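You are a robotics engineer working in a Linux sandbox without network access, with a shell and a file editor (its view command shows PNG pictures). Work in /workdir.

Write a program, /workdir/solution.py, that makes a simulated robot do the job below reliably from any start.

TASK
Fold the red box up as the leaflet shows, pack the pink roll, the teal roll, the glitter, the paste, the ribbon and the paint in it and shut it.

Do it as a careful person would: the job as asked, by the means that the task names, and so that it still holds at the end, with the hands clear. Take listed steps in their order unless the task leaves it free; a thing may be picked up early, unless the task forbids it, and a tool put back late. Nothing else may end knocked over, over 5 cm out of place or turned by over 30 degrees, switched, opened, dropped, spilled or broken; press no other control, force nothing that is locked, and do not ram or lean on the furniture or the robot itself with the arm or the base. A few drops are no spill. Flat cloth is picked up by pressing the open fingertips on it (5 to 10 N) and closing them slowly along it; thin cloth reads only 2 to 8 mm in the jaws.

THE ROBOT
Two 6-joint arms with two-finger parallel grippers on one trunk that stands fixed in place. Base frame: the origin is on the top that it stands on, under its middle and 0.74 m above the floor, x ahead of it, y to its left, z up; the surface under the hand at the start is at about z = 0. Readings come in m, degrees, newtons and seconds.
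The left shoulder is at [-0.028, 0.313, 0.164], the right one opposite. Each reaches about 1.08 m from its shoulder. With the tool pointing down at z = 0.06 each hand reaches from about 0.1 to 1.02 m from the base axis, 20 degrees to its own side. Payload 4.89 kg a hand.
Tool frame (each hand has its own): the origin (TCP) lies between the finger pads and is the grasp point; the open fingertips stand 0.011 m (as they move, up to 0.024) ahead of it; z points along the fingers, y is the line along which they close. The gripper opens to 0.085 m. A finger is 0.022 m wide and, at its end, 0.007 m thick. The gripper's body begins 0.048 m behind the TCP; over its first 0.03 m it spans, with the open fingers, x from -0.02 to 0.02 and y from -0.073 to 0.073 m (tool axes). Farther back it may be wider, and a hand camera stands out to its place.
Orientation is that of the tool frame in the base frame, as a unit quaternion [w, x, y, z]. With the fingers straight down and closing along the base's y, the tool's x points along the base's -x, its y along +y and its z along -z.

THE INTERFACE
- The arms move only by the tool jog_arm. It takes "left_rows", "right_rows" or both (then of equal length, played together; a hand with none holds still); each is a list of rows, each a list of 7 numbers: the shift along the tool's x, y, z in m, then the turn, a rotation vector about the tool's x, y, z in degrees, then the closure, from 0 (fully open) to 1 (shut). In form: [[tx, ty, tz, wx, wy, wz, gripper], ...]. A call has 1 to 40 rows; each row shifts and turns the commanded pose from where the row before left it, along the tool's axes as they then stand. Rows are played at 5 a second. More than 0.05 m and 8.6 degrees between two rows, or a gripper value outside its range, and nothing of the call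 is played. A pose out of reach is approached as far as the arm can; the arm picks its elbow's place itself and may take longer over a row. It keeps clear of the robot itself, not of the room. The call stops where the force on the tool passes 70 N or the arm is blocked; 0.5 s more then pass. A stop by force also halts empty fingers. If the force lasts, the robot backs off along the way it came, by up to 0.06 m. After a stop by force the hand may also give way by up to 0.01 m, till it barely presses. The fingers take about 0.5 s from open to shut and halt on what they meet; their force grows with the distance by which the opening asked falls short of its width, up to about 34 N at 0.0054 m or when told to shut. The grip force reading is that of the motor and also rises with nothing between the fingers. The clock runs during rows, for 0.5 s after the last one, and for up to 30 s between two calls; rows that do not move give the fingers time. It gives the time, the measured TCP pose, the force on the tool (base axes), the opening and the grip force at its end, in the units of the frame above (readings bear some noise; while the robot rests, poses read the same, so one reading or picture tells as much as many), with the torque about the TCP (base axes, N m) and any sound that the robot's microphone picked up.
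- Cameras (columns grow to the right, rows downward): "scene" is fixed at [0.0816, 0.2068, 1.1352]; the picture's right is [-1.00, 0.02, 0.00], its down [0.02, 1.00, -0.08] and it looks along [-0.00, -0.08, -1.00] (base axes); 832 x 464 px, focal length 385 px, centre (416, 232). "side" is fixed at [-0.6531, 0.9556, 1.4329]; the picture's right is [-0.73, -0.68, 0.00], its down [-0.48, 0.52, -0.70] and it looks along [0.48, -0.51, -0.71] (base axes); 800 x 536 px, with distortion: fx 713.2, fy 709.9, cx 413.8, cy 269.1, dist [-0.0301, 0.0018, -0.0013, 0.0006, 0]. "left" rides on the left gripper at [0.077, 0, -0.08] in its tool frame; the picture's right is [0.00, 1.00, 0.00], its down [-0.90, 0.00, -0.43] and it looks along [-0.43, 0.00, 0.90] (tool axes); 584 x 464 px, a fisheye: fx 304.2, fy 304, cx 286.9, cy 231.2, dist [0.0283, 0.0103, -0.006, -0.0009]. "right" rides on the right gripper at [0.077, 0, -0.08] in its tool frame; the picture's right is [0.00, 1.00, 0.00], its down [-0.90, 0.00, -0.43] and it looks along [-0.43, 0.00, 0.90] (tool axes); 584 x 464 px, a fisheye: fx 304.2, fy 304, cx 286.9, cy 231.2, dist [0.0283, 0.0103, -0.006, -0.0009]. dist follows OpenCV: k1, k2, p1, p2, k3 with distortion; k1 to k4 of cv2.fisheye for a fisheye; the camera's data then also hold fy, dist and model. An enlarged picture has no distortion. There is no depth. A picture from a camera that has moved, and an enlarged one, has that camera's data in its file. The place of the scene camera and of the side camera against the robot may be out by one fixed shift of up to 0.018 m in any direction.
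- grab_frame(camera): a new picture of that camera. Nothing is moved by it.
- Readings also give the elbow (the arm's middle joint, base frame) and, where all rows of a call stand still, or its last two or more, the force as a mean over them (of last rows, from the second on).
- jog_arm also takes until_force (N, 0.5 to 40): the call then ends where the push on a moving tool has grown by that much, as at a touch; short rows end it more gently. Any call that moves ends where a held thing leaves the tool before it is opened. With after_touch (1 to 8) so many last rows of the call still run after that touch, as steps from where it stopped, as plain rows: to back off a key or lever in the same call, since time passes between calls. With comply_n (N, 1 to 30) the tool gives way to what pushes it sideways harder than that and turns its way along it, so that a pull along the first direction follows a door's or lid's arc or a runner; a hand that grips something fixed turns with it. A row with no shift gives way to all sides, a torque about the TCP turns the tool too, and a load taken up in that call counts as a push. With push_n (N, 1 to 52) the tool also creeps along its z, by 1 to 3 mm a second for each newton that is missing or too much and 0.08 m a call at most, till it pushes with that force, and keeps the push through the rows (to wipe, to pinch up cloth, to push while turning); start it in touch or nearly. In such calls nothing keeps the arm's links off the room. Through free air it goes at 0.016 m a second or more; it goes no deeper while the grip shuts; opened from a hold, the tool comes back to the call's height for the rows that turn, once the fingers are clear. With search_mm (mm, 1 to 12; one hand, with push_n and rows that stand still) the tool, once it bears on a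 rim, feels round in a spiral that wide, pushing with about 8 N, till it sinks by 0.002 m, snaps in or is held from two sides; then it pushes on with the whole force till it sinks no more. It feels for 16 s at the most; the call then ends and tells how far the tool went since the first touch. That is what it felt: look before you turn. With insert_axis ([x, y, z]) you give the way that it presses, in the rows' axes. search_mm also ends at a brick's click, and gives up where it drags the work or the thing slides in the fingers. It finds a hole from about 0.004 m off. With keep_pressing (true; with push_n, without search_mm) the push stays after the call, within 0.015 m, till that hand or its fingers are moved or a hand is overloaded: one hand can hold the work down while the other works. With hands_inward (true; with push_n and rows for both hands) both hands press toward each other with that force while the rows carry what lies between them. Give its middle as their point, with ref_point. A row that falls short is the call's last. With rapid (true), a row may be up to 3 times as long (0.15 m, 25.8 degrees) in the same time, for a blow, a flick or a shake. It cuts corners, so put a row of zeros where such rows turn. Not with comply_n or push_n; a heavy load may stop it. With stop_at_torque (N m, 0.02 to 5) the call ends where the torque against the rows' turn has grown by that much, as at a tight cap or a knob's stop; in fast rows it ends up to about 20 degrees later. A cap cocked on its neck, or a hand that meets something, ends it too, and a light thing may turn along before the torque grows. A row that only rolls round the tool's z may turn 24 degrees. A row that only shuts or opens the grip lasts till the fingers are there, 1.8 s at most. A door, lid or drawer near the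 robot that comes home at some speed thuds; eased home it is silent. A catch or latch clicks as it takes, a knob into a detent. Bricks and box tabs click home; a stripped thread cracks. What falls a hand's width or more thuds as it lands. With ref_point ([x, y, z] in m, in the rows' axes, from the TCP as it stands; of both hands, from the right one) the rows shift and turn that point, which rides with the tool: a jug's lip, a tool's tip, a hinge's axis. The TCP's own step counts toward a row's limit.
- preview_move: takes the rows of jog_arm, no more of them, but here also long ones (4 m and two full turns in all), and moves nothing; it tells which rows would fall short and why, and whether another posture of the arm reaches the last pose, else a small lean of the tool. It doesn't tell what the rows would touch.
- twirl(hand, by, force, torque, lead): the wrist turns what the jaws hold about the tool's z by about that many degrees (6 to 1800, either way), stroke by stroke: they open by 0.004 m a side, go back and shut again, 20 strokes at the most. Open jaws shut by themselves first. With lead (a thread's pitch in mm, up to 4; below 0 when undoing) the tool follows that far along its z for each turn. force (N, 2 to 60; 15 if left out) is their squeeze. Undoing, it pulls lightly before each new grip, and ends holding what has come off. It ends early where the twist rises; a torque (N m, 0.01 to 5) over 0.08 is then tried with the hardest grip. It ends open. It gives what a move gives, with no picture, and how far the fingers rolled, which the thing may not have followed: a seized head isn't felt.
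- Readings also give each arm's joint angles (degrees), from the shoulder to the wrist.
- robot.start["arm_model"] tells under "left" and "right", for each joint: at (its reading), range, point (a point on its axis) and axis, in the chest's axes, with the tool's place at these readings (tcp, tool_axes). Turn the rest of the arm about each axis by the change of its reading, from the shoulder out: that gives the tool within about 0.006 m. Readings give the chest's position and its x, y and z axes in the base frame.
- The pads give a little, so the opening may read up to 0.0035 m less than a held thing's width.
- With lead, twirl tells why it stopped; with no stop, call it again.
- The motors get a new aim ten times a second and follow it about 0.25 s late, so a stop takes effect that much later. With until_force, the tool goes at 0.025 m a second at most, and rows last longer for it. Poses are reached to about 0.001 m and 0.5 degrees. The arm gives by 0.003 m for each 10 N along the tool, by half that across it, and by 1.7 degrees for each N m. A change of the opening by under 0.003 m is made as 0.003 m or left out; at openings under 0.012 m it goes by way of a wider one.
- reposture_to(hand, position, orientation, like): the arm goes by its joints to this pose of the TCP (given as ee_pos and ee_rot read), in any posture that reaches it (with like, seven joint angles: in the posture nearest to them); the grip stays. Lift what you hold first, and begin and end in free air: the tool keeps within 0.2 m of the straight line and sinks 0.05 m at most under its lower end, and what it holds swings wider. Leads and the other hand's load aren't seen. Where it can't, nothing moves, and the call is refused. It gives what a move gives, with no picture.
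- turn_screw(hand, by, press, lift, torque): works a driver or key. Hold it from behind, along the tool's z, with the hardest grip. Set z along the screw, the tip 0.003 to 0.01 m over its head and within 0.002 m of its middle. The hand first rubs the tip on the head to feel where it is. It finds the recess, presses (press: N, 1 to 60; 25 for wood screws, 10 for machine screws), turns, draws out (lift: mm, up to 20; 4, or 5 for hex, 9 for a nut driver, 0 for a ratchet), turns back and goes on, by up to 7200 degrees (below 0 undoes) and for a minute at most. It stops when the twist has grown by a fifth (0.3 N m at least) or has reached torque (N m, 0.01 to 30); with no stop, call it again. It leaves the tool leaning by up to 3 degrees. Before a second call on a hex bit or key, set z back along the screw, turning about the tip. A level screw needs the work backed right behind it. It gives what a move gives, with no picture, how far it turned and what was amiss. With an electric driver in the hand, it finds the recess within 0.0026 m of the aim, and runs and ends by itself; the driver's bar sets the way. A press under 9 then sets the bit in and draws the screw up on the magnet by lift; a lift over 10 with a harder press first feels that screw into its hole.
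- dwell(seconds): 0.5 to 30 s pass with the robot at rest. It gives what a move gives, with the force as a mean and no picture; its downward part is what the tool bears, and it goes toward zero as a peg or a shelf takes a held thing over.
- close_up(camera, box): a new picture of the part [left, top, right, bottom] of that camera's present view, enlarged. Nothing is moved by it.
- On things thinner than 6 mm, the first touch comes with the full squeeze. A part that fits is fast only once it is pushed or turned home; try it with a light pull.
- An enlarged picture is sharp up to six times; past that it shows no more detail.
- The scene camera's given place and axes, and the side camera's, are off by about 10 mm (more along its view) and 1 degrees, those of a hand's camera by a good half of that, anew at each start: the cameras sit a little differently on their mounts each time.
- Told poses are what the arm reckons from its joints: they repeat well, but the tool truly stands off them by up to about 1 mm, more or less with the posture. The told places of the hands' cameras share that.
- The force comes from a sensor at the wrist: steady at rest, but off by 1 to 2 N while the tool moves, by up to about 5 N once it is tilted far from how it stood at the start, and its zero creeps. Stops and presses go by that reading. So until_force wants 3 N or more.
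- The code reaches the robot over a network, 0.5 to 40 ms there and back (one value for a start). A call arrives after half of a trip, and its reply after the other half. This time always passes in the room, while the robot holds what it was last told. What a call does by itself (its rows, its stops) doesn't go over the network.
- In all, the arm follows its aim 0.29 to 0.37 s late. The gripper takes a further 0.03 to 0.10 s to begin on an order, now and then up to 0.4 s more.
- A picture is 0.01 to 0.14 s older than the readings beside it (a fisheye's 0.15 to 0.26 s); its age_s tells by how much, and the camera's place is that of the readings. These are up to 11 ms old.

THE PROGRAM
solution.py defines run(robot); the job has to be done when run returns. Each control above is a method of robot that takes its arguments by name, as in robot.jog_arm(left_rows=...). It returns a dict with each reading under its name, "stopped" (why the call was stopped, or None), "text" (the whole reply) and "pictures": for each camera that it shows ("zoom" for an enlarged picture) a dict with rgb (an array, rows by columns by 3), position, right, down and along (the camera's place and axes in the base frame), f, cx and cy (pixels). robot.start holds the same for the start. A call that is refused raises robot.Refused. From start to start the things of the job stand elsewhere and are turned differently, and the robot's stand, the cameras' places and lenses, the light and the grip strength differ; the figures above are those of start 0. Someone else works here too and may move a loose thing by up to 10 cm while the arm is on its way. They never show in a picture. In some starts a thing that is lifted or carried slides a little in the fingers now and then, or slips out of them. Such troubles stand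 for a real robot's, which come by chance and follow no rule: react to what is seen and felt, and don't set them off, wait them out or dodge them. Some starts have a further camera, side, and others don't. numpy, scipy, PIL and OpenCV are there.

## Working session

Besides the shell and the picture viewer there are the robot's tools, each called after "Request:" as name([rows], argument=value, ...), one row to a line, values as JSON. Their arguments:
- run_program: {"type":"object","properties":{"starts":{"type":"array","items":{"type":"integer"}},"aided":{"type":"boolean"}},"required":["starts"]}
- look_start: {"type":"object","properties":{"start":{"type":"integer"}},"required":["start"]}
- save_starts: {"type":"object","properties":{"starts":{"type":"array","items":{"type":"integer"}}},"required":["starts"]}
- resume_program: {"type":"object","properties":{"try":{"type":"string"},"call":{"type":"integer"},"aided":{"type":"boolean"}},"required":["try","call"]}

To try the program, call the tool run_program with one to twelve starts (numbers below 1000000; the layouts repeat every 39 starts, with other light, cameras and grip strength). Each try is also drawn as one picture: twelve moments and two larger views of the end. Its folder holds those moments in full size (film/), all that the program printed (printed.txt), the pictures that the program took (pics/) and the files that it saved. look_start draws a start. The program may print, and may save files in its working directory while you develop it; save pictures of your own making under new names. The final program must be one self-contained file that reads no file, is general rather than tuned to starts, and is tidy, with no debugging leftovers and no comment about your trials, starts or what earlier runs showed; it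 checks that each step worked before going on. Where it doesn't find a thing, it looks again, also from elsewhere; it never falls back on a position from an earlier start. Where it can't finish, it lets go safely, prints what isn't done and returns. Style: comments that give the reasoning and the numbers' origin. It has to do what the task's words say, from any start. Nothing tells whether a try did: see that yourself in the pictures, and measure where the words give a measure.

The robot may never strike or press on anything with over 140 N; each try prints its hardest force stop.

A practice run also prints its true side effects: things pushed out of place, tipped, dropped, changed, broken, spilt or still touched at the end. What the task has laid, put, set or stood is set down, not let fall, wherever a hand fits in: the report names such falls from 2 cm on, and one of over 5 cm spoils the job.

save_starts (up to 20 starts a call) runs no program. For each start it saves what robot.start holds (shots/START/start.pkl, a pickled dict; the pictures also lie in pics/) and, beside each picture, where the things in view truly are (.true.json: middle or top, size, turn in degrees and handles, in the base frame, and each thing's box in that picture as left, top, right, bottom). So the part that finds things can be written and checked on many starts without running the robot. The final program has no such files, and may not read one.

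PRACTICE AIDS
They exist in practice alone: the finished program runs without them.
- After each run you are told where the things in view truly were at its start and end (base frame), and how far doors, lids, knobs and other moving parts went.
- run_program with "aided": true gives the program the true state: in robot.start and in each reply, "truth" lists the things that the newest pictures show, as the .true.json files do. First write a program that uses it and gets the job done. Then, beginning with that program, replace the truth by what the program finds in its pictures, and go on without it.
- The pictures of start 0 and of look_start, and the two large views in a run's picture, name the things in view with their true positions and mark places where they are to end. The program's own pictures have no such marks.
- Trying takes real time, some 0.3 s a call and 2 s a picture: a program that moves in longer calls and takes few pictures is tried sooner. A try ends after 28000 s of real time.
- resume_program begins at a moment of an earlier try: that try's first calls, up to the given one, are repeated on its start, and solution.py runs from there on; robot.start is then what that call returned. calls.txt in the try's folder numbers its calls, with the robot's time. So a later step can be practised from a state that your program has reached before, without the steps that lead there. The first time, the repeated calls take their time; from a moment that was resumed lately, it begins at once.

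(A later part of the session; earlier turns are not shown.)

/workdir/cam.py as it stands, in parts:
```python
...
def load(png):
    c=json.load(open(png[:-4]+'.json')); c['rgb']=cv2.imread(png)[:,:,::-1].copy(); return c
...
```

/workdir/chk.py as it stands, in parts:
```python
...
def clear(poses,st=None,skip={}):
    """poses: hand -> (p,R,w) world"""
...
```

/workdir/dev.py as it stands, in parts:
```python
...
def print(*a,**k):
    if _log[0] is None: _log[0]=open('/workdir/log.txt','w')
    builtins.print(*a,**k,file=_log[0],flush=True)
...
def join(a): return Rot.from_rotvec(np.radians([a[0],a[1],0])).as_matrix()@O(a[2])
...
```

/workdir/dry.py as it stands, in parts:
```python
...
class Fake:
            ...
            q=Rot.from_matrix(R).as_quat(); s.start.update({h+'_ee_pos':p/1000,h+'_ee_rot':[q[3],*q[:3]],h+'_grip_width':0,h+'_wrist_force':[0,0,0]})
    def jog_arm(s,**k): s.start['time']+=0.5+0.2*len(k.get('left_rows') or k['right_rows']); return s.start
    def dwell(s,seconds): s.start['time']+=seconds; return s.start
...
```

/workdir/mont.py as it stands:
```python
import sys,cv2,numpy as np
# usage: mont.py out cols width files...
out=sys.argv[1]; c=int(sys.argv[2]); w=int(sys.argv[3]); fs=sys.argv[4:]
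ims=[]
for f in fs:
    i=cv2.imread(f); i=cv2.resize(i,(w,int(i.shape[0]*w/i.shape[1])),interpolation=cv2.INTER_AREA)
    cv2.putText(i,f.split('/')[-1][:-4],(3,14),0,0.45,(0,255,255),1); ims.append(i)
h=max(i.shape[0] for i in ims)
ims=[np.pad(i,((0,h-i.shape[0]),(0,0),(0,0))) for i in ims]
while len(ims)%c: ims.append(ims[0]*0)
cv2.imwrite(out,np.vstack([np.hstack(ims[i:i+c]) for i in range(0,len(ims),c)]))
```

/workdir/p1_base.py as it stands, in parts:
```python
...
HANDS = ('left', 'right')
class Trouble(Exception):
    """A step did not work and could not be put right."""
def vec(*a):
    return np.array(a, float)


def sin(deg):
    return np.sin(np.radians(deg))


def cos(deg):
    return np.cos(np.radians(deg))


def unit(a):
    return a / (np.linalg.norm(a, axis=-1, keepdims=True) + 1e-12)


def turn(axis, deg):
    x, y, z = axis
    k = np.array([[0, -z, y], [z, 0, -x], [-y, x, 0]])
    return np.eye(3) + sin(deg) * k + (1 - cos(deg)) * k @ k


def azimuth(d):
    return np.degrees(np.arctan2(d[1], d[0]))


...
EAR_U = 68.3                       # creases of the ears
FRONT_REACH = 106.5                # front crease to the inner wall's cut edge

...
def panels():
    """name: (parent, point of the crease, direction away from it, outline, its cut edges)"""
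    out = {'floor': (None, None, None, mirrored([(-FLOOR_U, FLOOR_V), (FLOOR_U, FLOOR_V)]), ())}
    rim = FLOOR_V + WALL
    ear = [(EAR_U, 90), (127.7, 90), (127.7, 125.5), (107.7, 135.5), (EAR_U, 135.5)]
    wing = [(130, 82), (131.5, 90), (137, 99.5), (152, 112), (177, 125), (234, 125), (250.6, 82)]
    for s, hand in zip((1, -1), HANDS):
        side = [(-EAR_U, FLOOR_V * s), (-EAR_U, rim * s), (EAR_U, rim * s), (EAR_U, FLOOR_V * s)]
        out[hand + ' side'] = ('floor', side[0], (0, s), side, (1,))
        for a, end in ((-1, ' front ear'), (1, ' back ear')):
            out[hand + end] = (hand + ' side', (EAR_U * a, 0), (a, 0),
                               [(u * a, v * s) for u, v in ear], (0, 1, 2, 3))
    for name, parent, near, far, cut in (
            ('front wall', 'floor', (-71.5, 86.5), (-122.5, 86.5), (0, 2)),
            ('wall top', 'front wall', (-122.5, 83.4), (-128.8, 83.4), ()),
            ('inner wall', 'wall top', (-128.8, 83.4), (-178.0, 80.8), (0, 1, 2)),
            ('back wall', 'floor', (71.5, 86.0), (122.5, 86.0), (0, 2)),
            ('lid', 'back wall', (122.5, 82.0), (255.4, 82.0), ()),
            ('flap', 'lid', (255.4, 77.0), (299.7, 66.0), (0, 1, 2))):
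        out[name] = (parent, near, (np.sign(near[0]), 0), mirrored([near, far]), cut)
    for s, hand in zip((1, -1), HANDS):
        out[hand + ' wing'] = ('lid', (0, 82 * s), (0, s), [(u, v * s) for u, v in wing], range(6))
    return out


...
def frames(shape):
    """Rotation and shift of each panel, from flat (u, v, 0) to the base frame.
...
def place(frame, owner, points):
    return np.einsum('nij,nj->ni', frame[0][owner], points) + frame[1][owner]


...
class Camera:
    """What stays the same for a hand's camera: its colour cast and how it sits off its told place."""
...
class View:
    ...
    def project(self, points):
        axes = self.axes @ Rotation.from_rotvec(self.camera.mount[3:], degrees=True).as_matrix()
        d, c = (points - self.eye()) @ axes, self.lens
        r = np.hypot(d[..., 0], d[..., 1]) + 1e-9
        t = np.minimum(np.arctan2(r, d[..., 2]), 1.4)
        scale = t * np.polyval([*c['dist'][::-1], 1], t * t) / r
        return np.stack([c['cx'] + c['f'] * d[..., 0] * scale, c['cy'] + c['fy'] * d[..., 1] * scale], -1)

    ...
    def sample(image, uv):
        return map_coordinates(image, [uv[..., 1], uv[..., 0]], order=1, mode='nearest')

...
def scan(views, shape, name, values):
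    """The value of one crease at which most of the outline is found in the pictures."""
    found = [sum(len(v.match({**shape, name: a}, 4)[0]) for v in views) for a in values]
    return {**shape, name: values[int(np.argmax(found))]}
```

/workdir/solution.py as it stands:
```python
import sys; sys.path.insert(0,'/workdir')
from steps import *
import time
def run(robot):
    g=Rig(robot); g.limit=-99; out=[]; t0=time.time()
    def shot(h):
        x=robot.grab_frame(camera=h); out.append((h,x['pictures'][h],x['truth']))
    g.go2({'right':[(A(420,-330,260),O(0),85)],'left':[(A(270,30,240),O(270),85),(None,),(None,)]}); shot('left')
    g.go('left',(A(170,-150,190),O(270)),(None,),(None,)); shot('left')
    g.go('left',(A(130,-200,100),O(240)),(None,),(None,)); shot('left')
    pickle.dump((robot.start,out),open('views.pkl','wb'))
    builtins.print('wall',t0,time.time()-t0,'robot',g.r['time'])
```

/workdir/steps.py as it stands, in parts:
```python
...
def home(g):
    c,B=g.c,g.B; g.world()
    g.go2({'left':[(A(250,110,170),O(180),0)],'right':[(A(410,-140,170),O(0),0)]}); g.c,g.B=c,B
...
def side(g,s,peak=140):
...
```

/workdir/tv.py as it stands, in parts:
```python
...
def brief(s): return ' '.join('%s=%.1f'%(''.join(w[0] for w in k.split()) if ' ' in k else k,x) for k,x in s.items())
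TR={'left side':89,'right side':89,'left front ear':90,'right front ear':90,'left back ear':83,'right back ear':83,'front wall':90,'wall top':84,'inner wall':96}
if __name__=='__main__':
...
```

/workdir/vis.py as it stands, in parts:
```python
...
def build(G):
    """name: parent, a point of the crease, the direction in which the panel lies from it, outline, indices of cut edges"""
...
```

```bash
cd /workdir
ls runs/031_start0/pics; python3 mont.py /tmp/m.png 4 440 $(for s in 0 2 5 7 9 10 11 12; do ls runs/031_start$s/pics/*left.png | tail -3 | sed -n '1p;3p'; done)
```

```text
000_left.json
000_left.png
000_right.json
000_right.png
000_scene.json
000_scene.png
000_side.json
000_side.png
003_left.json
003_left.png
005_left.json
005_left.png
007_left.json
007_left.png
```

View /tmp/m.png

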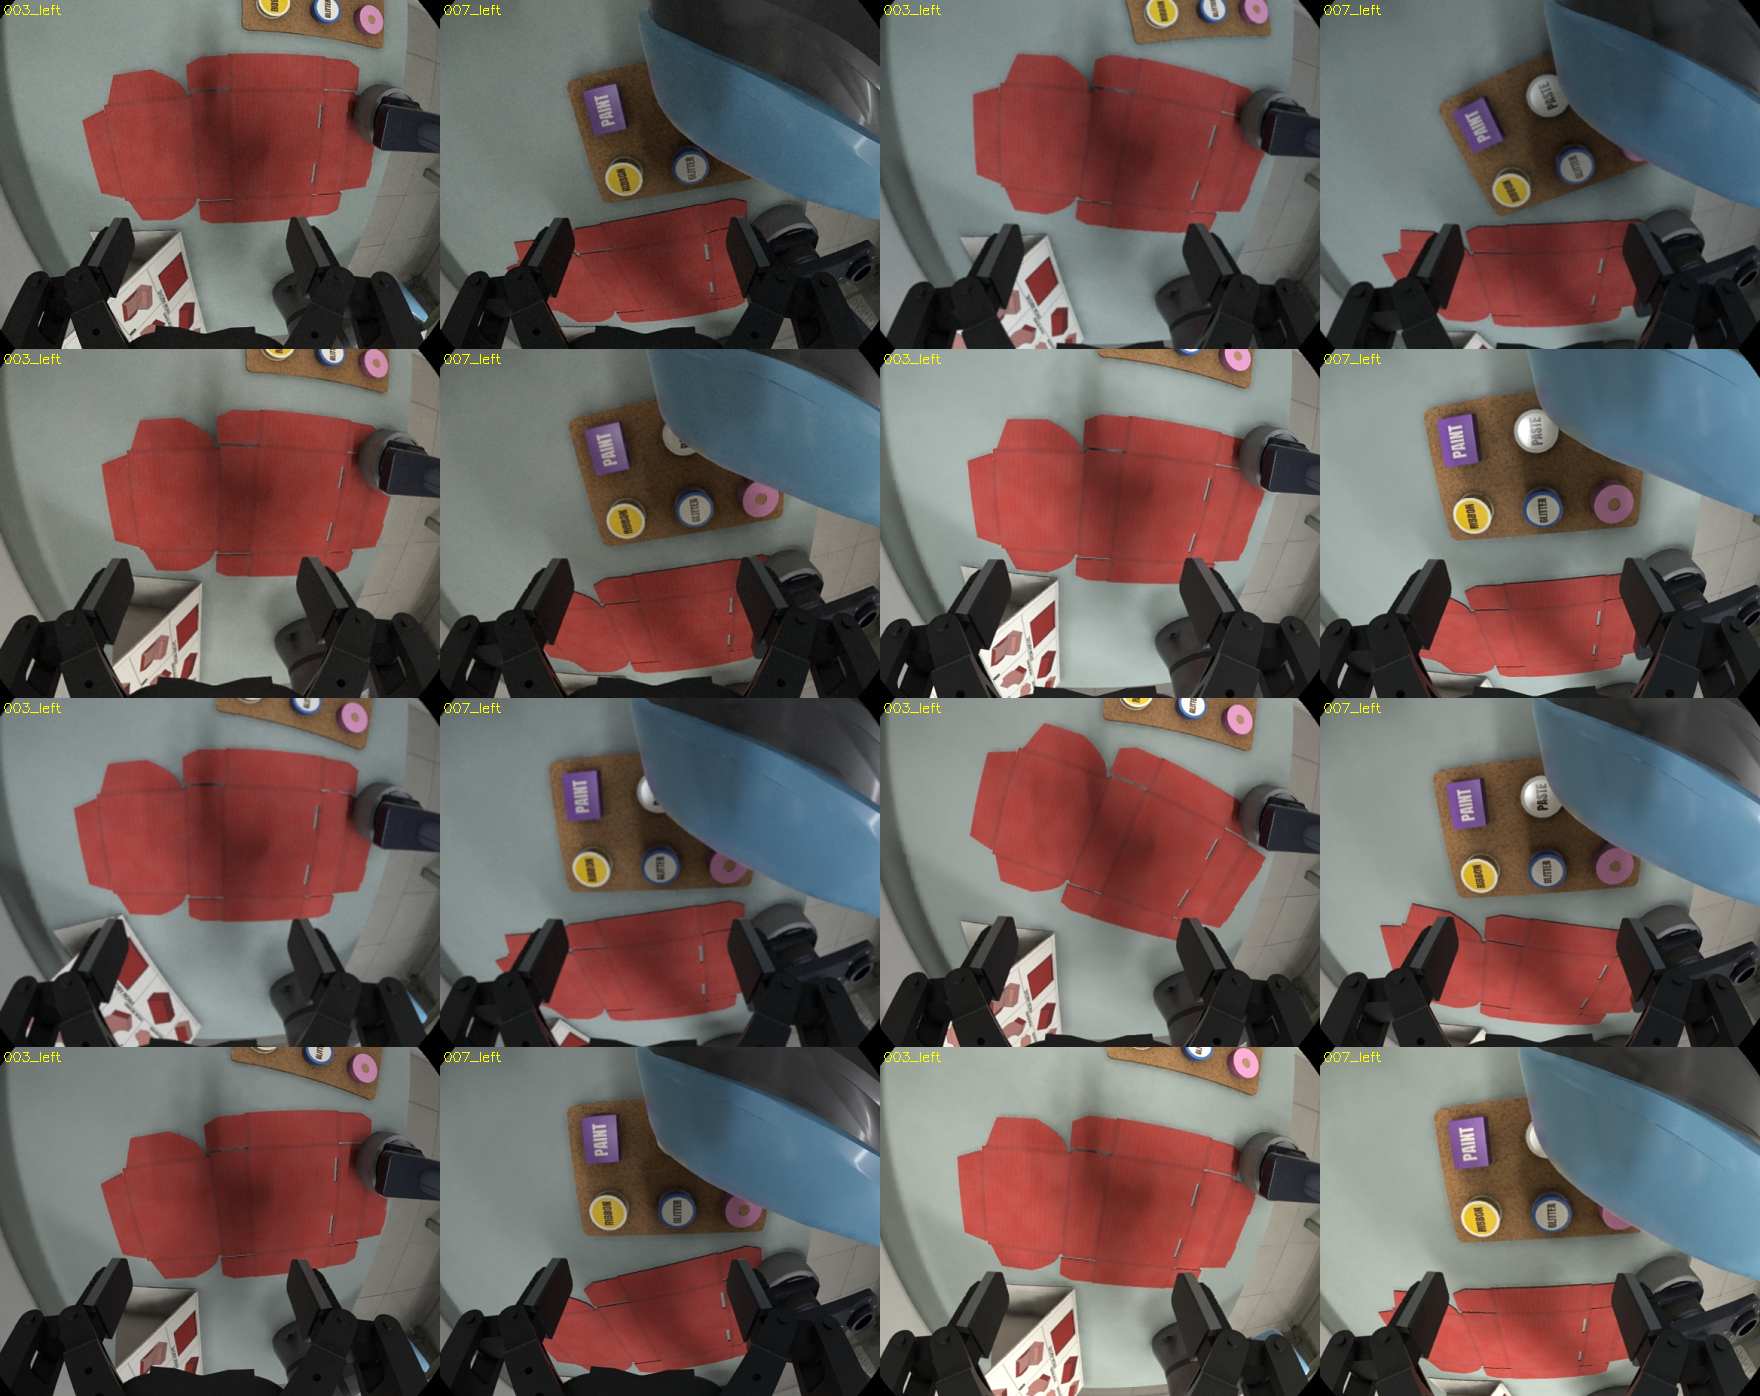

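```bash
cd /workdir; for r in 025 026 027 028 029; do echo "--- $r"; cat runs/${r}_start1/solution.py; done; cat s2.py s3.py | head -70
```

```text
--- 025
import sys; sys.path.insert(0,'/workdir')
from steps import *
def run(robot):
    g=Rig(robot); g.limit=-12; find(g)
    front_up(g)
    if g.ang('F')>35: roll(g)
--- 026
import sys; sys.path.insert(0,'/workdir')
from steps import *
def run(robot):
    g=Rig(robot); g.limit=-12; find(g); s=1; h='left'
    hold(g,'right',(45*s,-20*s),O(0,20,0))
    out=A(0,s,0); pad,r,z0,zt=lift(g,h,out,A(-54,86.4*s,0),51.1,12)
    L=50.5
    g.go(h,*[(pad(r-L+L*cos(a)+1.2*sin(a),z0+(L-1.5)*sin(a)),) for a in np.r_[3,7:56:6]])
    face=lambda a,r: pad(r*cos(a)+1.5*sin(a),zt+1.5+r*sin(a)-1.5*cos(a))
    g.go(h,(pad(15,zt+37),),step=5)
    for peak,wait in((138,0),(138,0),(138,5),(138,10),(138,30),(138,60),(150,10),(160,10)):
        g.go(h,*[(face(a,38),) for a in np.linspace(90,peak,7)],(None,),step=5); g.say('over',[h]); g.look(h); p=g.ang('Ls')
        for k in range(0,wait,30): g.robot.dwell(seconds=min(30,wait))
        g.go(h,*[(face(a,38),) for a in np.linspace(peak,90,4)],(pad(25,42),),(None,),(None,),step=10); g.look(h); print('PEAK',p,wait,g.ang('Ls'))
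--- 027
import sys; sys.path.insert(0,'/workdir')
from steps import *
def run(robot):
    g=Rig(robot); g.limit=-12; find(g); h='left'; v=5
    inner=lambda u,z,w: A(u-w/2,v,z+tipz(w))
    g.cmd['right']=(g.cmd['right'][0]-Z*7,g.cmd['right'][1])
    g.go(h,(None,None,36),(None,)); g.say('start')
    for w,z in((28,22),(22,23),(17,24.5),(13,25.5)):
        g.go(h,(inner(-73.5+w,z,w),None,w),(None,),(None,)); g.say('close'); g.look(h)
    g.go(h,(inner(-73+9.3,25.5,9.3),None,0),(None,),(None,)); g.say('shut'); g.look(h)
    g.by(h,A(0,0,-3),rest=2); g.say('seat'); g.look(h)
    g.go(h,(None,None,30),(None,),(None,)); g.look(h); g.say('MARK rolled')
--- 028
import sys; sys.path.insert(0,'/workdir')
from steps import *
def run(robot):
    g=Rig(robot); g.limit=-12; find(g); h='left'; v=5
    inner=lambda u,z,w: A(u-w/2,v,z+tipz(w))
    g.go(h,(inner(-73+9.3,25.5,9.3),None,0),(None,),(None,)); g.say('shut'); g.look(h); print(g.r['text']); print(list(g.r))
    g.by(h,A(0,0,-3),rest=2); g.say('seat'); g.look(h); print(g.r['text'][-300:])
    g.go(h,(None,None,25),(None,),(None,)); g.look(h); print(g.r['text'][-300:])
    g.go(h,(inner(-67,66,0),)); g.go(h,(None,None,0),(None,),(None,)); g.go(h,(inner(-67,57,0),),(None,),(None,),step=3)
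    for i in range(4):
        g.by(h,A(0,0,-2.5),rest=2); g.say('press'); g.look(h); print(g.r['text'][-200:])
    g.by(h,A(0,0,20),rest=2); g.look(h); g.say('MARK seated')
--- 029
import sys; sys.path.insert(0,'/workdir')
from half2 import *
def run(robot):
    g=Rig(robot); g.limit=-8; st=state(g)
    g.by('right',A(0,0,100)); take(g,st); raise_back(g,st); fold_wing(g,st,-1); left_wing(g,st); fold_flap(g,st)
from chk import *
import builtins,sys
pr=builtins.print
def op_wing(b,h,s,gam,cam,B0,B1,hold,floor_=0):
    n='Lw' if s>0 else 'Rw'; out=[]
    for f in(0,147,40,80,115):
        st=dict(TRAY,**b,B=B0+(B1-B0)*f/147,**{n:f})
        if s>0: st['Rw']=85
        r=clear({h:grip(st,n,(222,s*115),(1,0),gam,cam,3),OTHER[h]:hold(st)},st,{h:(n,'Lid','Fl')}); 
        if f==0: r=min(r,footprint(st))
        out.append((round(r[0]),r[1],f))
        if r[0]<floor_: break
    return min(out)
if __name__=='__main__':
  rng=np.random.default_rng(int(sys.argv[1])); res=[]
  for i in range(7000):
    b=dict(x=rng.integers(200,400),y=rng.integers(-100,100),yaw=rng.integers(-110,30)); B0,B1=rng.integers(45,88,2); c=rng.choice([1,-1]); hv=rng.choice([-30,0,30]); hc=rng.choice([90,-90]); ln=rng.choice([-20,0,20])
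    r=op_wing(b,'right',1,22,c,B0,B1,lambda st:front(st,hv,O(hc,ln,90)),12)
    if r[0]>12: res.append((r,*map(int,(*b.values(),B0,B1,c,hv,hc,ln))))
  for r in sorted(res,reverse=True)[:14]: pr(r)
from chk import *
import builtins,sys
pr=builtins.print
def back(p,d): return (p[0]-p[1][:,2]*d,p[1],p[2])
def op_flap(b,gam,side,cam,B1,top,hold,v,floor_):
    out=[]
    for t in(-1,1,.3,.6,.8):
        st=dict(TRAY,**b,B=53+(B1-53)*max(t,0),Fl=top*t if t>0 else -8,Lw=85,Rw=85); p=grip(st,'Fl',(277,v),(0,side),gam,cam,3 if t>0 else 30)
        r=clear({'right':p if t>0 else back(p,40),'left':hold(st)},st,{'right':('Fl','Lid') if t<1 else ('Fl','Lid')})
        if t<0: r=min(r,footprint(st))
        out.append((round(r[0]),r[1],t))
        if r[0]<floor_: break
    return min(out)
rng=np.random.default_rng(int(sys.argv[1])); res=[]
for i in range(6000):
    b=dict(x=rng.integers(200,330),y=rng.integers(0,100),yaw=rng.integers(-95,15)); B1=rng.integers(20,40); c=rng.choice([1,-1]); gam=rng.integers(45,91); side=rng.choice([1,-1]); v=rng.choice([-25,0,25])
    r=op_flap(b,gam,side,c,B1,128,lambda st:front(st,0,O(90)),v,15)
    if r[0]>15: res.append((r,*map(int,(*b.values(),B1,c,gam,side,v))))
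for r in sorted(res,reverse=True)[:12]: pr(r)
```

```bash
cd /workdir; cat > p2_arms.py <<'E'


# ---------------------------------------------------------------- the arms
def pointing(camera, lean=0, toward=0):
    """Tool axes: fingers down, the camera at one azimuth, the hand leaning toward another."""
    return turn((-sin(toward), cos(toward), 0), lean) @ turn(Z, camera + 180) @ np.diag([-1., 1, -1])


def tip_ahead(gap):
    """The fingers swing on 57 mm links: their tips are 11 mm ahead of the TCP open, 24 shut."""
    return np.sqrt(57.15 ** 2 - (gap / 2 - 5) ** 2) - 33.25


class Pose(NamedTuple):
    at: np.ndarray        # TCP in mm
    axes: np.ndarray
    gap: float = 0        # opening asked of the fingers
    pace: float = 45      # mm a row on the way here

    def moved(self, shift):
        return self._replace(at=self.at + shift)

    def backed(self, way):
        return self.moved(-way * self.axes[:, 2])

    def opened(self, gap):
        return self._replace(gap=gap)

    def slowly(self, pace):
        return self._replace(pace=pace)


def balls(links):
    """Cover (start, end, radius) links with balls: rows of x, y, z, radius."""
    return np.array([[*p, radius] for a, b, radius in links
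                     for p in np.linspace(a, b, int(np.linalg.norm(b - a) / radius * 2) + 2)])


def between(a, b):
    return (np.linalg.norm(a[:, None, :3] - b[:, :3], axis=2) - a[:, None, 3] - b[:, 3]).min()


# The post that carries the scene camera, measured in the pictures like the room below.
POST = balls([(vec(0, 0, 0), vec(0, 0, 50), 55), (vec(-30, 0, 100), vec(50, 0, 100), 40),
              (vec(0, 0, 100), vec(-100, 0, 800), 35)])


def arm_body(hand, pose):
    """Balls round an arm in this pose, and how far it is from its limits and from itself.

    The link lengths are those of arm_model; the left arm is the right one's mirror image."""
    flip = vec(1, -1 if hand == 'left' else 1, 1)
    p, (x, y, z), foot = pose.at * flip, pose.axes.T * flip, vec(60, -420, 164)
    third = p - 242 * z
    heading = azimuth(third - foot) - np.degrees(np.arcsin(min(1, 134 / np.hypot(*(third - foot)[:2]))))
    ahead, aside = vec(cos(heading), sin(heading), 0), vec(-sin(heading), cos(heading), 0)
    link = unit(np.cross(z, aside))
    second = third - 100 * link
    first = second - 134 * aside
    r = first - foot
    bend = np.degrees(np.arccos(np.clip((r @ r - 425 ** 2 - 392 ** 2) / (2 * 425 * 392), -1, 1)))
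    lift = azimuth((r[2], r @ ahead)) - azimuth((425 + 392 * cos(bend), 392 * sin(bend)))
    elbow = foot + 425 * (sin(lift) * ahead + cos(lift) * Z)
    roll = azimuth((-link @ x, np.cross(x, link) @ z))
    root = balls([(foot - 164 * Z, foot + 20 * Z, 65), (foot + 40 * aside, foot + 160 * aside, 60),
                  (foot + 138 * aside, elbow + 138 * aside, 55)])
    fore = balls([(elbow + 10 * aside, elbow + 160 * aside, 62), (elbow + 7 * aside, first + 7 * aside, 42)])
    wrist = balls([(first - 15 * aside, second - 7 * aside, 43), (second - 15 * link, third, 43),
                   (third - 15 * z, third + 100 * z, 43)])
    tool = balls([(p - 140 * z, p - 85 * z, 40), (p - 65 * z - 45 * y, p - 65 * z + 45 * y, 20),
                  (p - 88 * z + 40 * x, p - 88 * z + 80 * x, 20), (p - 40 * z, p - 10 * z, 15)])
    spare = min(5 * (160 - bend), 3 * (bend - 15), 2 * (174 - abs(roll)), 3 * (72 - 90 + np.degrees(np.arccos(abs(z @ aside)))),
                between(root, np.vstack([wrist, tool])), between(fore, tool))
    return np.vstack([root, fore, wrist, tool]) * [*flip, 1], spare


def room_gap(body):
    """Distance to the walls, the shelf, the standing leaflet, the table and the post."""
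    x, y, z, radius = body.T
    shelf = np.hypot(np.maximum(520 - x, 0), np.maximum(470 - z, 0))
    face = np.max([0.35 * z - 0.94 * (x - 320), z - 275, x - 550, 0 * x], 0)
    leaflet = np.hypot(face, np.maximum(200 - y, 0))
    table = np.where(radius < 44, z + 15 * (radius < 16), np.inf)      # the fingers may come down to it
    return min((np.min([y + 540, 735 - x, shelf, leaflet, table], 0) - radius).min(), between(body, POST))


def clearance(poses):
    """The least room in mm that the arms have in these poses."""
    bodies, spares = zip(*(arm_body(hand, pose) for hand, pose in poses.items()))
    return min(*spares, *map(room_gap, bodies), between(*bodies) if len(bodies) > 1 else np.inf)


def lean_and_roll(hand, axes):
    """The tool's lean as a rotation vector, and the camera's azimuth as the wrist has to wind to it."""
    axis = np.cross(-Z, axes[:, 2])
    lean = azimuth((-axes[2, 2], np.linalg.norm(axis)))
    least = -50 if hand == 'left' else -310      # the last joint's two ends meet about there
    roll = azimuth(turn(unit(axis), -lean) @ axes[:, 0])
    return vec(*unit(axis)[:2] * lean, (roll - least) % 360 + least)


def stride(hand, start, end):
    """The poses, one a row, that lead from start to end."""
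    a, b = lean_and_roll(hand, start.axes), lean_and_roll(hand, end.axes)
    if np.trace(start.axes.T @ end.axes) > 2.5:
        b[2] = a[2] + (b[2] - a[2] + 180) % 360 - 180
    swing = np.linalg.norm((b - a)[:2]) + abs(b - a)[2]
    count = int(np.ceil(max(0.1, np.linalg.norm(end.at - start.at) / end.pace - 1e-6, swing / 8.4)))
    poses = []
    for share in np.arange(1, count + 1) / count:
        *lean, roll = a + (b - a) * share
        axes = turn(unit(vec(*lean, 0)), np.hypot(*lean)) @ pointing(roll)
        poses.append(Pose(start.at + (end.at - start.at) * share, axes, end.gap))
    return poses


class Arms:
    def __init__(self, robot):
        self.robot, self.reply, self.heard = robot, robot.start, ''
        self.aim = {hand: self.measured(hand) for hand in HANDS}

    def measured(self, hand):
        w, *xyz = self.reply[hand + '_ee_rot']
        return Pose(vec(*self.reply[hand + '_ee_pos']) * 1000, Rotation.from_quat([*xyz, w]).as_matrix(),
                    float(np.clip(self.reply[hand + '_grip_width'] * 1000, 0, 85)))

    def force(self, hand):
        return vec(*self.reply[hand + '_wrist_force'])

    def plan(self, ways):
        """Rows of poses for both hands together, and the least room along them."""
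        paths = {}
        for hand in HANDS:
            paths[hand] = [self.aim[hand]]
            for pose in ways.get(hand, ()):
                paths[hand] += stride(hand, paths[hand][-1], pose)
        count = max(map(len, paths.values()))
        rows = [{hand: path[min(i, len(path) - 1)] for hand, path in paths.items()} for i in range(1, count)]
        return rows, min(map(clearance, rows[::-2]), default=np.inf)

    def move(self, rest=0, **ways):
        """Take each named hand through its poses; two rows of rest let it settle for a reading or picture."""
        rows, room = self.plan(ways)
        if room < min(-5, clearance(self.aim) - 1):
            raise Trouble('there is no room for the arms')
        rows += (rows[-1:] or [dict(self.aim)]) * rest
        for first in range(0, len(rows), 40):
            steps = {hand + '_rows': [self.step(hand, row[hand]) for row in rows[first:first + 40]] for hand in ways}
            self.note(self.robot.jog_arm(**steps))

    def go(self, hand, *poses, rest=0):
        self.move(rest, **{hand: poses})

    def step(self, hand, pose):
        last, self.aim[hand] = self.aim[hand], pose
        swing = Rotation.from_matrix(last.axes.T @ pose.axes).as_rotvec(degrees=True)
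        return [*map(float, [*(pose.at - last.at) @ last.axes / 1000, *swing, 1 - pose.gap / 85])]

    def note(self, reply):
        self.reply = reply
        self.heard += reply['text']
        # A hand that presses as hard as we ever ask stands 12 mm off its aim.
        astray = any(np.linalg.norm(self.measured(h).at - self.aim[h].at) > 20 for h in HANDS)
        if reply['stopped'] or astray:
            self.aim = {h: self.measured(h).opened(self.aim[h].gap) for h in HANDS}
            raise Trouble('an arm was stopped: ' + (reply['stopped'] or 'it fell short'))

    def wait(self, seconds):
        self.note(self.robot.dwell(seconds=seconds))
E
sed -i '1i from typing import NamedTuple\n' p1_base.py
cat > /tmp/t.py <<'E'
import sys,time; sys.path.insert(0,'/workdir')
exec(open('/workdir/p1_base.py').read()+open('/workdir/p2_arms.py').read())
import chk,kin
rng=np.random.default_rng(0); E=[]
t=time.time()
for i in range(40):
    h=HANDS[i%2]; p=Pose(rng.uniform([100,-250,30],[450,150,200]),pointing(rng.uniform(0,360),rng.uniform(0,50),rng.uniform(0,360)))
    print(h,round(clearance({h:p})),chk.clear({h:(p.at,p.axes,0)}))
t=time.time(); 
for i in range(100): clearance({'left':p,'right':p})
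print((time.time()-t)/100, len(arm_body('left',p)[0]))
E
python3 /tmp/t.py | cut -c1-80 | sed 's/np.float64//' | paste - -
```

```text
left 42 ((27.578981716938245), 'l table')	right 55 ((67.27731176451036), 'r w1/shelf')
left 30 ((30.046367119557168), 'l cam/own fore')	right -20 ((-35.29719607736112), 'r elbow')
left 71 ((71.2687066802885), 'l body/own fore')	right 55 ((43.12636643752998), 'r table')
left 70 ((54.89475719053246), 'l elbow')	right 36 ((35.66594463853928), 'r el/wallR')
left 85 ((110.70985386082081), 'l w3/leaf')	right 4 ((4.149710179188027), 'r el/wallR')
left 55 ((35.377882100371245), 'l table')	right 10 ((2.2352093481418933), 'r q6')
left 49 ((48.29697443999614), 'l w3/leaf')	right 55 ((59.302257694528556), 'r w3/shelf')
left 35 ((26.983212308174757), 'l q6')	right 20 ((17.708884998530696), 'r table')
left 66 ((51.02812728401375), 'l elbow')	right 28 ((28.088922986434802), 'r kn/leaf')
left 38 ((73.76241055379103), 'l q6')	right -7 ((-7.691757090859028), 'r q6')
left 119 ((118.59221698407005), 'l body/own fore')	right 51 ((35.99363514419622), 'r elbow')
left 59 ((59.157329001042264), 'l body/own fore')	right 40 ((39.73205702941813), 'r fore/shelf')
left 29 ((21.375327702252548), 'l q6')	right -12 ((-12.360105575762281), 'r el/wallR')
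left 98 ((97.685466934495), 'l w1/shelf')	right 55 ((72.1576764693626), 'r kn/leaf')
left -1 ((-0.5467339649998446), 'l w1/leaf')	right 55 ((81.18535736656361), 'r q6')
left 3 ((2.2458593138805423), 'l fore/leaf')	right 55 ((99.24125261020436), 'r w2/post')
left 100 ((100.23844031392176), 'l el/post')	right 35 ((26.5160580775281), 'r q6')
left 90 ((89.91539573172061), 'l body/own fore')	right 45 ((33.57675413290142), 'r table')
left 42 ((42.0368306141555), 'l w1/shelf')	right -62 ((-61.55578612565454), 'r el/wallR')
left 67 ((66.7549214740254), 'l w1/shelf')	right 29 ((29.12730226339962), 'r kn/post')
0.0029813575744628905 104	
```

```bash
cd /workdir; cat > p3_tray.py <<'E'


# ---------------------------------------------------------------- poses by the box
OTHER = dict(zip(HANDS, HANDS[::-1]))
SIGN = {'left': 1, 'right': -1}
# Where the blank is worked on: here both arms get at all of it, between the post and the leaflet.
BENCH = dict(x=298, y=52, yaw=-15)
HOVER = 105       # fingertip height that clears the raised walls
SETTLE = 4        # seconds for a crease to take its set; it then keeps 0.58 of the angle it was held at


def on_panel(shape, panel, point, axes, gap=0, corner=(0, 0)):
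    """Pose that brings the fingertips (or that corner of them, in tool x and y) to a point of a panel."""
    rot, shift = (part[NAMES.index(panel)] for part in frames(shape))
    return Pose(rot @ (point - axes @ vec(*corner, tip_ahead(gap))) + shift, rot @ axes, gap)


def by_box(shape, point, axes, gap=0, corner=(0, 0)):
    """The same for a point (u, v, height above the table)."""
    return on_panel(shape, 'floor', point - HALF * Z, axes, gap, corner)


def sweep(shape, count, **goal):
    """Shapes in equal steps toward the goal; spaces in the names of creases are written as _."""
    goal = {name.replace('_', ' '): value for name, value in goal.items()}
    return [{**shape, **{n: shape.get(n, 0) + (v - shape.get(n, 0)) * i / count for n, v in goal.items()}}
            for i in range(1, count + 1)]


def search(view, shape, reach, swing):
    """The place and yaw near the given ones at which the card best covers the red in a picture."""
    inner = EDGE_AT[::3] - 6 * EDGE_OUT[::3]
    points = place(frames({**shape, 'x': 0, 'y': 0, 'yaw': 0}), EDGE_OF[::3], inner)
    red = (view.red > 0.35 * view.light).astype(np.float32)
    best = vec(shape['x'], shape['y'], shape['yaw'])
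    for step, twist, count in ((16, 6, max(reach // 16, swing // 6)), (5, 2, 4)):
        cover = cv2.GaussianBlur(red, (0, 0), step / 3)
        span = np.arange(-count, count + 1)
        shifts = np.array([(x, y, 0) for x in span * step for y in span * step]) + vec(*best[:2], 0)
        yaws = best[2] + span * twist
        score = [view.sample(cover, view.project(shifts[:, None] + points @ turn(Z, a).T)).sum(1) for a in yaws]
        i, j = np.unravel_index(np.argmax(score), np.shape(score))
        best = vec(*shifts[j, :2], yaws[i])
    return {**shape, **dict(zip(('x', 'y', 'yaw'), best))}


# ---------------------------------------------------------------- the tray
class Tray:
    """Finds the blank and folds its lower part, steps 2 to 6 of the leaflet."""

    def __init__(self, robot):
        self.robot, self.arms = robot, Arms(robot)
        self.cameras = {hand: Camera(robot.start['pictures'][hand]) for hand in HANDS}
        self.shape = dict(x=200, y=50, yaw=0)      # only the middle of the first search

    def angle(self, crease):
        return self.shape.get(crease, 0)

    def finger(self, point, axes, gap=0, corner=(0, 0)):
        return by_box(self.shape, vec(*point), axes, gap, corner)

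    def view(self, hand):
        return View(self.robot.grab_frame(camera=hand)['pictures'][hand], self.cameras[hand])

    def track(self, views, unknown=(), calibrate=()):
        """Fit the shape to these views; unknown maps creases to the angles to try. Tells if it fits."""
        shape = self.shape
        for crease in unknown:
            shape = scan(views, shape, crease, unknown[crease])
        spread = {'x': 5, 'y': 5, 'yaw': 2, **{n: 3 for n in NAMES if shape.get(n)}, **{n: 10 for n in unknown}}
        shape, agree = fit(views, shape, spread, calibrate, (14, 8, 4, 2.5, 2) if calibrate else (7, 3.5, 2))
        good = sum(agree.values()) >= 30
        if good:
            self.shape = shape
        return good

    def look(self, hands=HANDS, unknown=()):
        if not self.track([self.view(hand) for hand in hands], unknown):
            raise Trouble('the box is not where it was')

    def survey(self):
        """Look for the box from high above; the views at three azimuths also calibrate the cameras."""
        views = []
        self.arms.move(2, left=[Pose(vec(275, 20, 240), pointing(250))], right=[Pose(vec(440, -250, 230), pointing(-40))])
        views = [self.view('left')]
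        self.shape = search(views[0], self.shape, 150, 50)
        return views

    def drag(self):
        """Two fingertips pressed on the flat blank slide and turn it to the bench."""
        def tips(shape, z):
            return {'left': by_box(shape, vec(45, -10, z), pointing(150)),
                    'right': by_box(shape, vec(215, -45, z), pointing(-60))}

        self.arms.move(2, **{h: [p] for h, p in tips(self.shape, HOVER).items()})
        self.look()
        self.press(tips(self.shape, 3), 13)
        start = tips(self.shape, 3)
        sunk = {h: self.arms.aim[h].at - start[h].at for h in HANDS}
        way = max(np.linalg.norm(p.at - start[h].at) for h, p in tips(BENCH, 3).items())
        path = [tips(shape, 3) for shape in sweep(self.shape, int(way / 7) + 1, **BENCH)]
        self.arms.move(1, **{h: [step[h].moved(sunk[h]) for step in path] for h in HANDS})
        self.shape.update(BENCH)
        self.arms.move(2, **{h: self.let_up(h) for h in HANDS})

    def press(self, touching, force, **others):
        """Press these hands down from the poses in which they just touch; the arm gives 1 mm for 3 N."""
        idle = {hand: self.arms.force(hand) for hand in touching}
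        self.arms.move(2, **others, **{hand: [pose.moved(5 * Z).slowly(25), pose.moved(-Z * force / 3).slowly(4)]
                                       for hand, pose in touching.items()})
        for hand in touching:
            for _ in range(3):
                missing = force - (self.arms.force(hand) - idle[hand])[2]
                if abs(missing) < force / 4:
                    break
                self.arms.go(hand, self.arms.aim[hand].moved(-Z * np.clip(missing / 3, -4, 3)), rest=2)
            else:
                raise Trouble('the card is not under the finger')

    def let_up(self, hand):
        aim = self.arms.aim[hand]
        return [aim.moved(10 * Z).slowly(5), aim.moved((HOVER + 5) * Z)]

    def begin(self, hand, start, holder):
        """Bring one hand over its start and hold the floor down with the other, after a last look.

        start and holder give the poses for the shape as it then is."""
        other = OTHER[hand]
        self.arms.move(2, **{hand: [start().moved(HOVER * Z)], other: [holder().moved(HOVER * Z)]})
        self.look()
        self.press({other: holder()}, 22, **{hand: [start().slowly(25)]})

    def holder(self, hand, u, v):
        """The holding hand leans away from the other one."""
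        axes = pointing(150, 20, 160) if hand == 'left' else pointing(0, 22, 0)
        return lambda: self.finger((u, v, 3 + (2.4 if hand == 'left' else 4)), axes)

    def peg(self, crease, out, camera_in=False):
        """Poses of the shut fingers, narrow side first, with their leading corner r out from a crease and z up."""
        axes = pointing(azimuth(out) + 180 * camera_in, 1.5, azimuth(-out))
        return lambda r, z: self.finger(crease + r * out + z * Z, axes, corner=(11 if camera_in else -11, 0))

    def swing_up(self, hand, peg, depth, push, angle):
        """Stand the peg on the table, push it against a flat panel's cut edge and let friction carry that up."""
        arms, clear = self.arms, depth + 4
        idle, outward = arms.force(hand), unit(peg(1, 0).at - peg(0, 0).at)
        z = -1.5
        for _ in range(3):
            arms.go(hand, peg(clear, z).slowly(2.5), rest=2)
            weight = (arms.force(hand) - idle)[2]
            if weight > 1.5:
                break
            z -= 1.5
        z += (weight - 3) / 3.2      # 3 N keep the tip on the table and still let it slide
        r = depth - 0.5
        arms.go(hand, peg(clear, z), peg(r, z).slowly(1.5), rest=2)
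        while (missing := push - (arms.force(hand) - idle) @ outward) > 1.2:
            r -= np.clip(missing / 5, 0.4, 1.5)      # sideways the arm gives 1 mm for 5 N
            if r < depth - 8:
                raise Trouble('the finger does not meet the edge')
            arms.go(hand, peg(r, z), rest=2)
        arms.go(hand, *[peg(r - depth * (1 - cos(a)) + 1.2 * sin(a), z + (depth - 2) * sin(a))
                        for a in (3, *range(7, angle + 1, 6))])

    def fold_side(self, hand):
        """Step 2. At 135 degrees its ears meet the card, so it ends a little short of upright."""
        s, name = SIGN[hand], hand + ' side'
        peg = self.peg(vec(-54 if s > 0 else 35, FLOOR_V * s, 0), s * Y)
        self.begin(hand, lambda: peg(WALL + 4, 5), self.holder(OTHER[hand], 45 * s, -20 * s))

        def face(a):
            return peg(38 * cos(a) + HALF * sin(a), HALF + 38 * sin(a) - HALF * cos(a)).slowly(6)

        self.swing_up(hand, peg, WALL, 11, 55)
        self.arms.go(hand, peg(15, 37).slowly(5), *map(face, np.linspace(90, 139, 7)))
        self.arms.wait(SETTLE)
        self.arms.go(hand, face(115).slowly(12), face(90).slowly(12), peg(25, 42).slowly(15), peg(25, HOVER), rest=2)
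        self.look([hand], {name: range(0, 95, 4)})
        self.arms.go(OTHER[hand], *self.let_up(OTHER[hand]))

    def fold_ear(self, side, end):
        """Step 3. The left hand sweeps the front ears in, the right hand the back ones."""
        s, a = SIGN[side], -1 if end == 'front' else 1
        hand, axes = ('left', pointing(90)) if a < 0 else ('right', pointing(-90))
        wall = turn(X, -s * (90 - self.angle(side + ' side')))

        def behind(angle, gap=0):
            """The finger behind the ear, 36 mm from its crease and 20 up; it is 22 by 26 thick there."""
            along, out = wall @ vec(a * cos(angle), -s * sin(angle), 0), wall @ vec(a * sin(angle), s * cos(angle), 0)
            thick = 11 * abs(out @ axes[:, 0]) + 13 * abs(out @ axes[:, 1]) + max(0, -30 * out[2])
            crease = vec(EAR_U * a, FLOOR_V * s, HALF) + 20 * wall @ Z
            return self.finger(crease + 36 * along + (thick + HALF + gap) * out, axes)

        self.begin(hand, lambda: behind(0, 7), self.holder(OTHER[hand], 45 if a < 0 else -25, 0))
        self.arms.go(hand, *map(behind, np.linspace(0, 145, 16)))
        self.arms.wait(SETTLE - 1)
        self.arms.go(hand, *map(behind, np.linspace(125, 60, 4)), behind(60).moved(95 * Z), rest=2)
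        self.look([hand], {f'{side} {end} ear': range(0, 110, 5)})
        self.arms.go(OTHER[hand], *self.let_up(OTHER[hand]))

    def raise_front(self):
        """Step 4. Lifted by its far edge, the whole front would kink and slip off the peg. So the
        inner wall is first given a slight set, till the peg can stand well below that edge."""
        inner = FRONT_REACH - WALL
        peg = self.peg(vec(-FLOOR_U - WALL, 0, 0), -X, True)
        self.begin('left', lambda: peg(inner + 4, 5), self.holder('right', 35, 0))
        self.swing_up('left', peg, inner, 9.5, 43)
        self.arms.wait(SETTLE - 1)
        self.arms.go('left', peg(inner + 4, 34).slowly(6), peg(inner + 4, 60), rest=2)
        self.shape['inner wall'] = 3
        self.look(['left'], {'wall top': range(0, 40, 2)})
        edge = place(frames({**self.shape, 'x': 0, 'y': 0, 'yaw': 0}), [NAMES.index('inner wall')], vec(-178, 0, -HALF)[None])[0]
        r, z = -edge[0] - FLOOR_U, edge[2]
        if z < 9:
            raise Trouble('the front has not come up')
        peg, below = self.peg(vec(-FLOOR_U, 0, 0), -X, True), min(z - 3, 15)
        radius, first = np.hypot(r, z), azimuth((r, z))
        # The kink grows under the load, which takes 5 mm off the radius.
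        arc = [(radius - np.interp(a - first, (0, 15), (1.5, 5)), a) for a in np.linspace(first, 62, 14)]
        self.arms.go('left', peg(r + 5, z - below).slowly(25), peg(r, z - below).slowly(3),
                     *[peg(c * cos(a), c * sin(a) - below) for c, a in arc], peg(20, 76).slowly(6), peg(-8, 76).slowly(6))
        self.arms.wait(SETTLE - 2)
        self.arms.go('left', peg(65, 72).slowly(15), peg(70, 120), rest=2)
        self.look(['left'], {'front wall': range(0, 80, 4)})

    def roll_front(self):
        """Steps 5 and 6: push the inner wall over the ears, straddle both walls, squeeze, press the tabs home."""
        def inner(u, z, gap=0, pace=5):
            """The inner finger's pad at u; the other finger is outside the box."""
            return self.finger((u - gap / 2, 5, z), pointing(90), gap).slowly(pace)

        arms = self.arms
        arms.go('left', inner(-150, 120, pace=45), inner(-150, 72, pace=25), inner(-100, 72, pace=12), inner(-76, 74, pace=8),
                inner(-62, 72), inner(-50, 66), inner(-43, 56, pace=4))
        arms.go('left', *[inner(-43, 56, gap) for gap in (8, 16, 24, 32, 40, 44, 44)],
                inner(-43, 40, 44), inner(-43, 34, 36), inner(-43, 22, 36, 4))
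        # The hand rises as it shuts, so that the tabs can ride over the floor to their slots.
        arms.go('left', *[inner(gap - 73.5, z, gap) for gap, z in ((28, 22), (22, 23), (17, 24.5), (13, 25.5)) for _ in range(3)],
                inner(-63.7, 25.5, 9.3).opened(0), rest=3)
        arms.heard = ''
        arms.go('left', inner(-63.7, 22.5, 9.3).opened(0), rest=2)
        arms.go('left', *[inner(-55.8, 22.5, 25)] * 3, inner(-55.8, 66, 25, 20), *[inner(-67.5, 66, pace=20)] * 3)
        self.press({'left': self.finger((-67.5, 5, 55), pointing(90))}, 20)
        arms.go('left', *self.let_up('left'), rest=2)
        self.shape.update({'front wall': 90, 'wall top': 84, 'inner wall': 96, 'left side': 89, 'right side': 89,
                           'left front ear': 90, 'right front ear': 90})
        self.look(HANDS)
        arms.go('right', *self.let_up('right'))
E
cat > build.py <<'E'
"""build.py [tail]: join the parts (and a development tail) into solution.py"""
import sys,glob
def source(): return ''.join(open(f).read() for f in sorted(glob.glob('/workdir/p[0-9]_*.py')))
if __name__=='__main__':
    s=source()
    if len(sys.argv)>1: s+='\n\n'+open('/workdir/devlog.py').read()+'\n'+open(sys.argv[1]).read()
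    open('/workdir/solution.py','w').write(s)
E
cat > dry2.py <<'E'
"""dry run of the final parts: all moves are taken as done"""
import build,pickle
exec(build.source())
S0=pickle.load(open('/workdir/shots/1/start.pkl','rb'))
class Fake:
    def __init__(s,start): s.start=dict(start,text='',stopped=None); s.t=0
    def jog_arm(s,**k): s.t+=0.5+0.2*len(k.get('left_rows') or k['right_rows']); return s.start
    def dwell(s,seconds): s.t+=seconds+0.5; return s.start
LOG=[]
def why(row):
    out=[]
    for h,p in row.items():
        b,sp=arm_body(h,p); out+=[(sp,h+' joint/self'),(between(b,POST),h+' post'),(room_gap(b)+0.01,h+' room')]
    out.append((between(*[arm_body(h,p)[0] for h,p in row.items()]),'arms')); return min(out)[1]
def _move(self,rest=0,**ways):
    import inspect
    rows,room=self.plan(ways); f=[x for x in inspect.stack()[1:4] if x.function not in('go','press','begin','<listcomp>','_press')]
    if rows:
        w=min(rows[::-2],key=clearance); LOG.append((round(room),why(w),f[0].function if f else '',f[0].lineno if f else 0)); self.aim=dict(rows[-1]); self.trace+=rows
    self.robot.t+=0.5+0.2*(len(rows)+rest)
Arms.move=_move; Arms.trace=[]; Arms.note=lambda s,r:None
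def _press(self,touching,force,**others):
    self.arms.move(2,**others,**{h:[p.moved(5*Z).slowly(25),p.moved(-Z*0).slowly(1.5)] for h,p in touching.items()})
def _swing(self,hand,peg,depth,push,angle):
    self.arms.go(hand,peg(depth+4,0),rest=14); self.arms.go(hand,*[peg(depth*cos(a),depth*sin(a)) for a in range(1,angle+1,6)])
EXPECT={'side':78,'ear':82,'wall top':20,'front wall':48,'back wall':40,'wing':87,'flap':76,'lid':0}
def _look(self,hands=HANDS,unknown=()):
    for n in unknown: self.shape[n]=next(v for k,v in EXPECT.items() if n.endswith(k))
Tray.press=_press; Tray.swing_up=_swing; Tray.look=_look
def report(n=3):
    by={}
    for r in LOG: by.setdefault(r[2],[]).append(r)
    for k,v in by.items(): print('  ',k,[(r[0],r[1],r[3]) for r in sorted(v)[:n]])
def tray(j):
    for h in HANDS: j.fold_side(h)
    for e,s in(('front','left'),('front','right'),('back','right'),('back','left')): j.fold_ear(s,e)
    j.raise_front(); j.roll_front()
if __name__=='__main__':
    for b in(dict(x=288,y=57,yaw=-15),dict(x=300,y=52,yaw=-15),dict(x=310,y=45,yaw=-15),dict(x=300,y=55,yaw=-22),dict(x=305,y=40,yaw=-8)):
        LOG.clear(); BENCH.update(b); r=Fake(S0); j=Tray(r); j.shape=dict(x=154,y=68,yaw=-15)
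        j.arms.move(2,left=[Pose(vec(275,20,240),pointing(250))],right=[Pose(vec(440,-250,230),pointing(-40))])
        j.drag(); tray(j); print(b,'t=%.0f'%r.t); report()
E
python3 dry2.py
```

```text
{'x': 288, 'y': 57, 'yaw': -15} t=182
   <module> [(27, 'right room', 41)]
   drag [(29, 'left room', 533), (30, 'arms', 526), (31, 'left room', 535)]
   fold_side [(15, 'left room', 600), (30, 'left joint/self', 600), (30, 'left joint/self', 606)]
   _swing [(13, 'left room', 25), (16, 'left room', 25), (17, 'left post', 25)]
   fold_ear [(4, 'arms', 626), (4, 'left post', 626), (6, 'left post', 625)]
   raise_front [(16, 'left post', 637), (17, 'left post', 651), (21, 'left post', 640)]
   roll_front [(23, 'arms', 664), (30, 'arms', 666), (30, 'arms', 669)]
{'x': 300, 'y': 52, 'yaw': -15} t=182
   <module> [(27, 'right room', 41)]
   drag [(19, 'left room', 533), (21, 'left room', 535), (30, 'arms', 526)]
   fold_side [(3, 'left room', 600), (32, 'left room', 606), (33, 'left room', 608)]
   _swing [(2, 'left room', 25), (5, 'left room', 25), (20, 'left post', 25)]
   fold_ear [(4, 'arms', 626), (16, 'arms', 628), (16, 'left post', 626)]
   raise_front [(20, 'left post', 637), (21, 'left post', 651), (25, 'left post', 640)]
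   roll_front [(23, 'arms', 664), (30, 'arms', 666), (30, 'arms', 669)]
{'x': 310, 'y': 45, 'yaw': -15} t=182
   <module> [(27, 'right room', 41)]
   drag [(10, 'left room', 533), (12, 'left room', 535), (30, 'arms', 526)]
   fold_side [(-4, 'left room', 600), (29, 'left room', 606), (30, 'left room', 608)]
   _swing [(-6, 'left room', 25), (0, 'left room', 25), (23, 'left post', 25)]
   fold_ear [(4, 'arms', 626), (16, 'arms', 628), (26, 'left post', 626)]
   raise_front [(22, 'left post', 637), (24, 'left post', 651), (28, 'left post', 640)]
   roll_front [(23, 'arms', 664), (30, 'arms', 666), (30, 'arms', 669)]
{'x': 300, 'y': 55, 'yaw': -22} t=182
   <module> [(27, 'right room', 41)]
   drag [(21, 'left room', 533), (23, 'left room', 535), (30, 'arms', 526)]
   fold_side [(-13, 'left room', 600), (22, 'left room', 606), (23, 'left room', 600)]
   _swing [(-14, 'left room', 25), (-9, 'left room', 25), (29, 'left joint/self', 25)]
   fold_ear [(4, 'arms', 626), (9, 'left post', 625), (12, 'left post', 626)]
   raise_front [(28, 'left joint/self', 651), (30, 'left joint/self', 654), (38, 'right room', 637)]
   roll_front [(23, 'arms', 664), (30, 'arms', 666), (30, 'arms', 669)]
{'x': 305, 'y': 40, 'yaw': -8} t=183
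   <module> [(27, 'right room', 41)]
   drag [(12, 'left room', 533), (14, 'left room', 535), (30, 'arms', 526)]
   fold_side [(17, 'left room', 600), (37, 'left room', 600), (37, 'left room', 606)]
   _swing [(5, 'left post', 25), (8, 'left post', 25), (15, 'left room', 25)]
   fold_ear [(4, 'arms', 626), (16, 'arms', 628), (17, 'right room', 625)]
   raise_front [(4, 'left post', 637), (6, 'left post', 651), (12, 'left post', 640)]
   roll_front [(23, 'arms', 664), (30, 'arms', 666), (30, 'arms', 669)]
```

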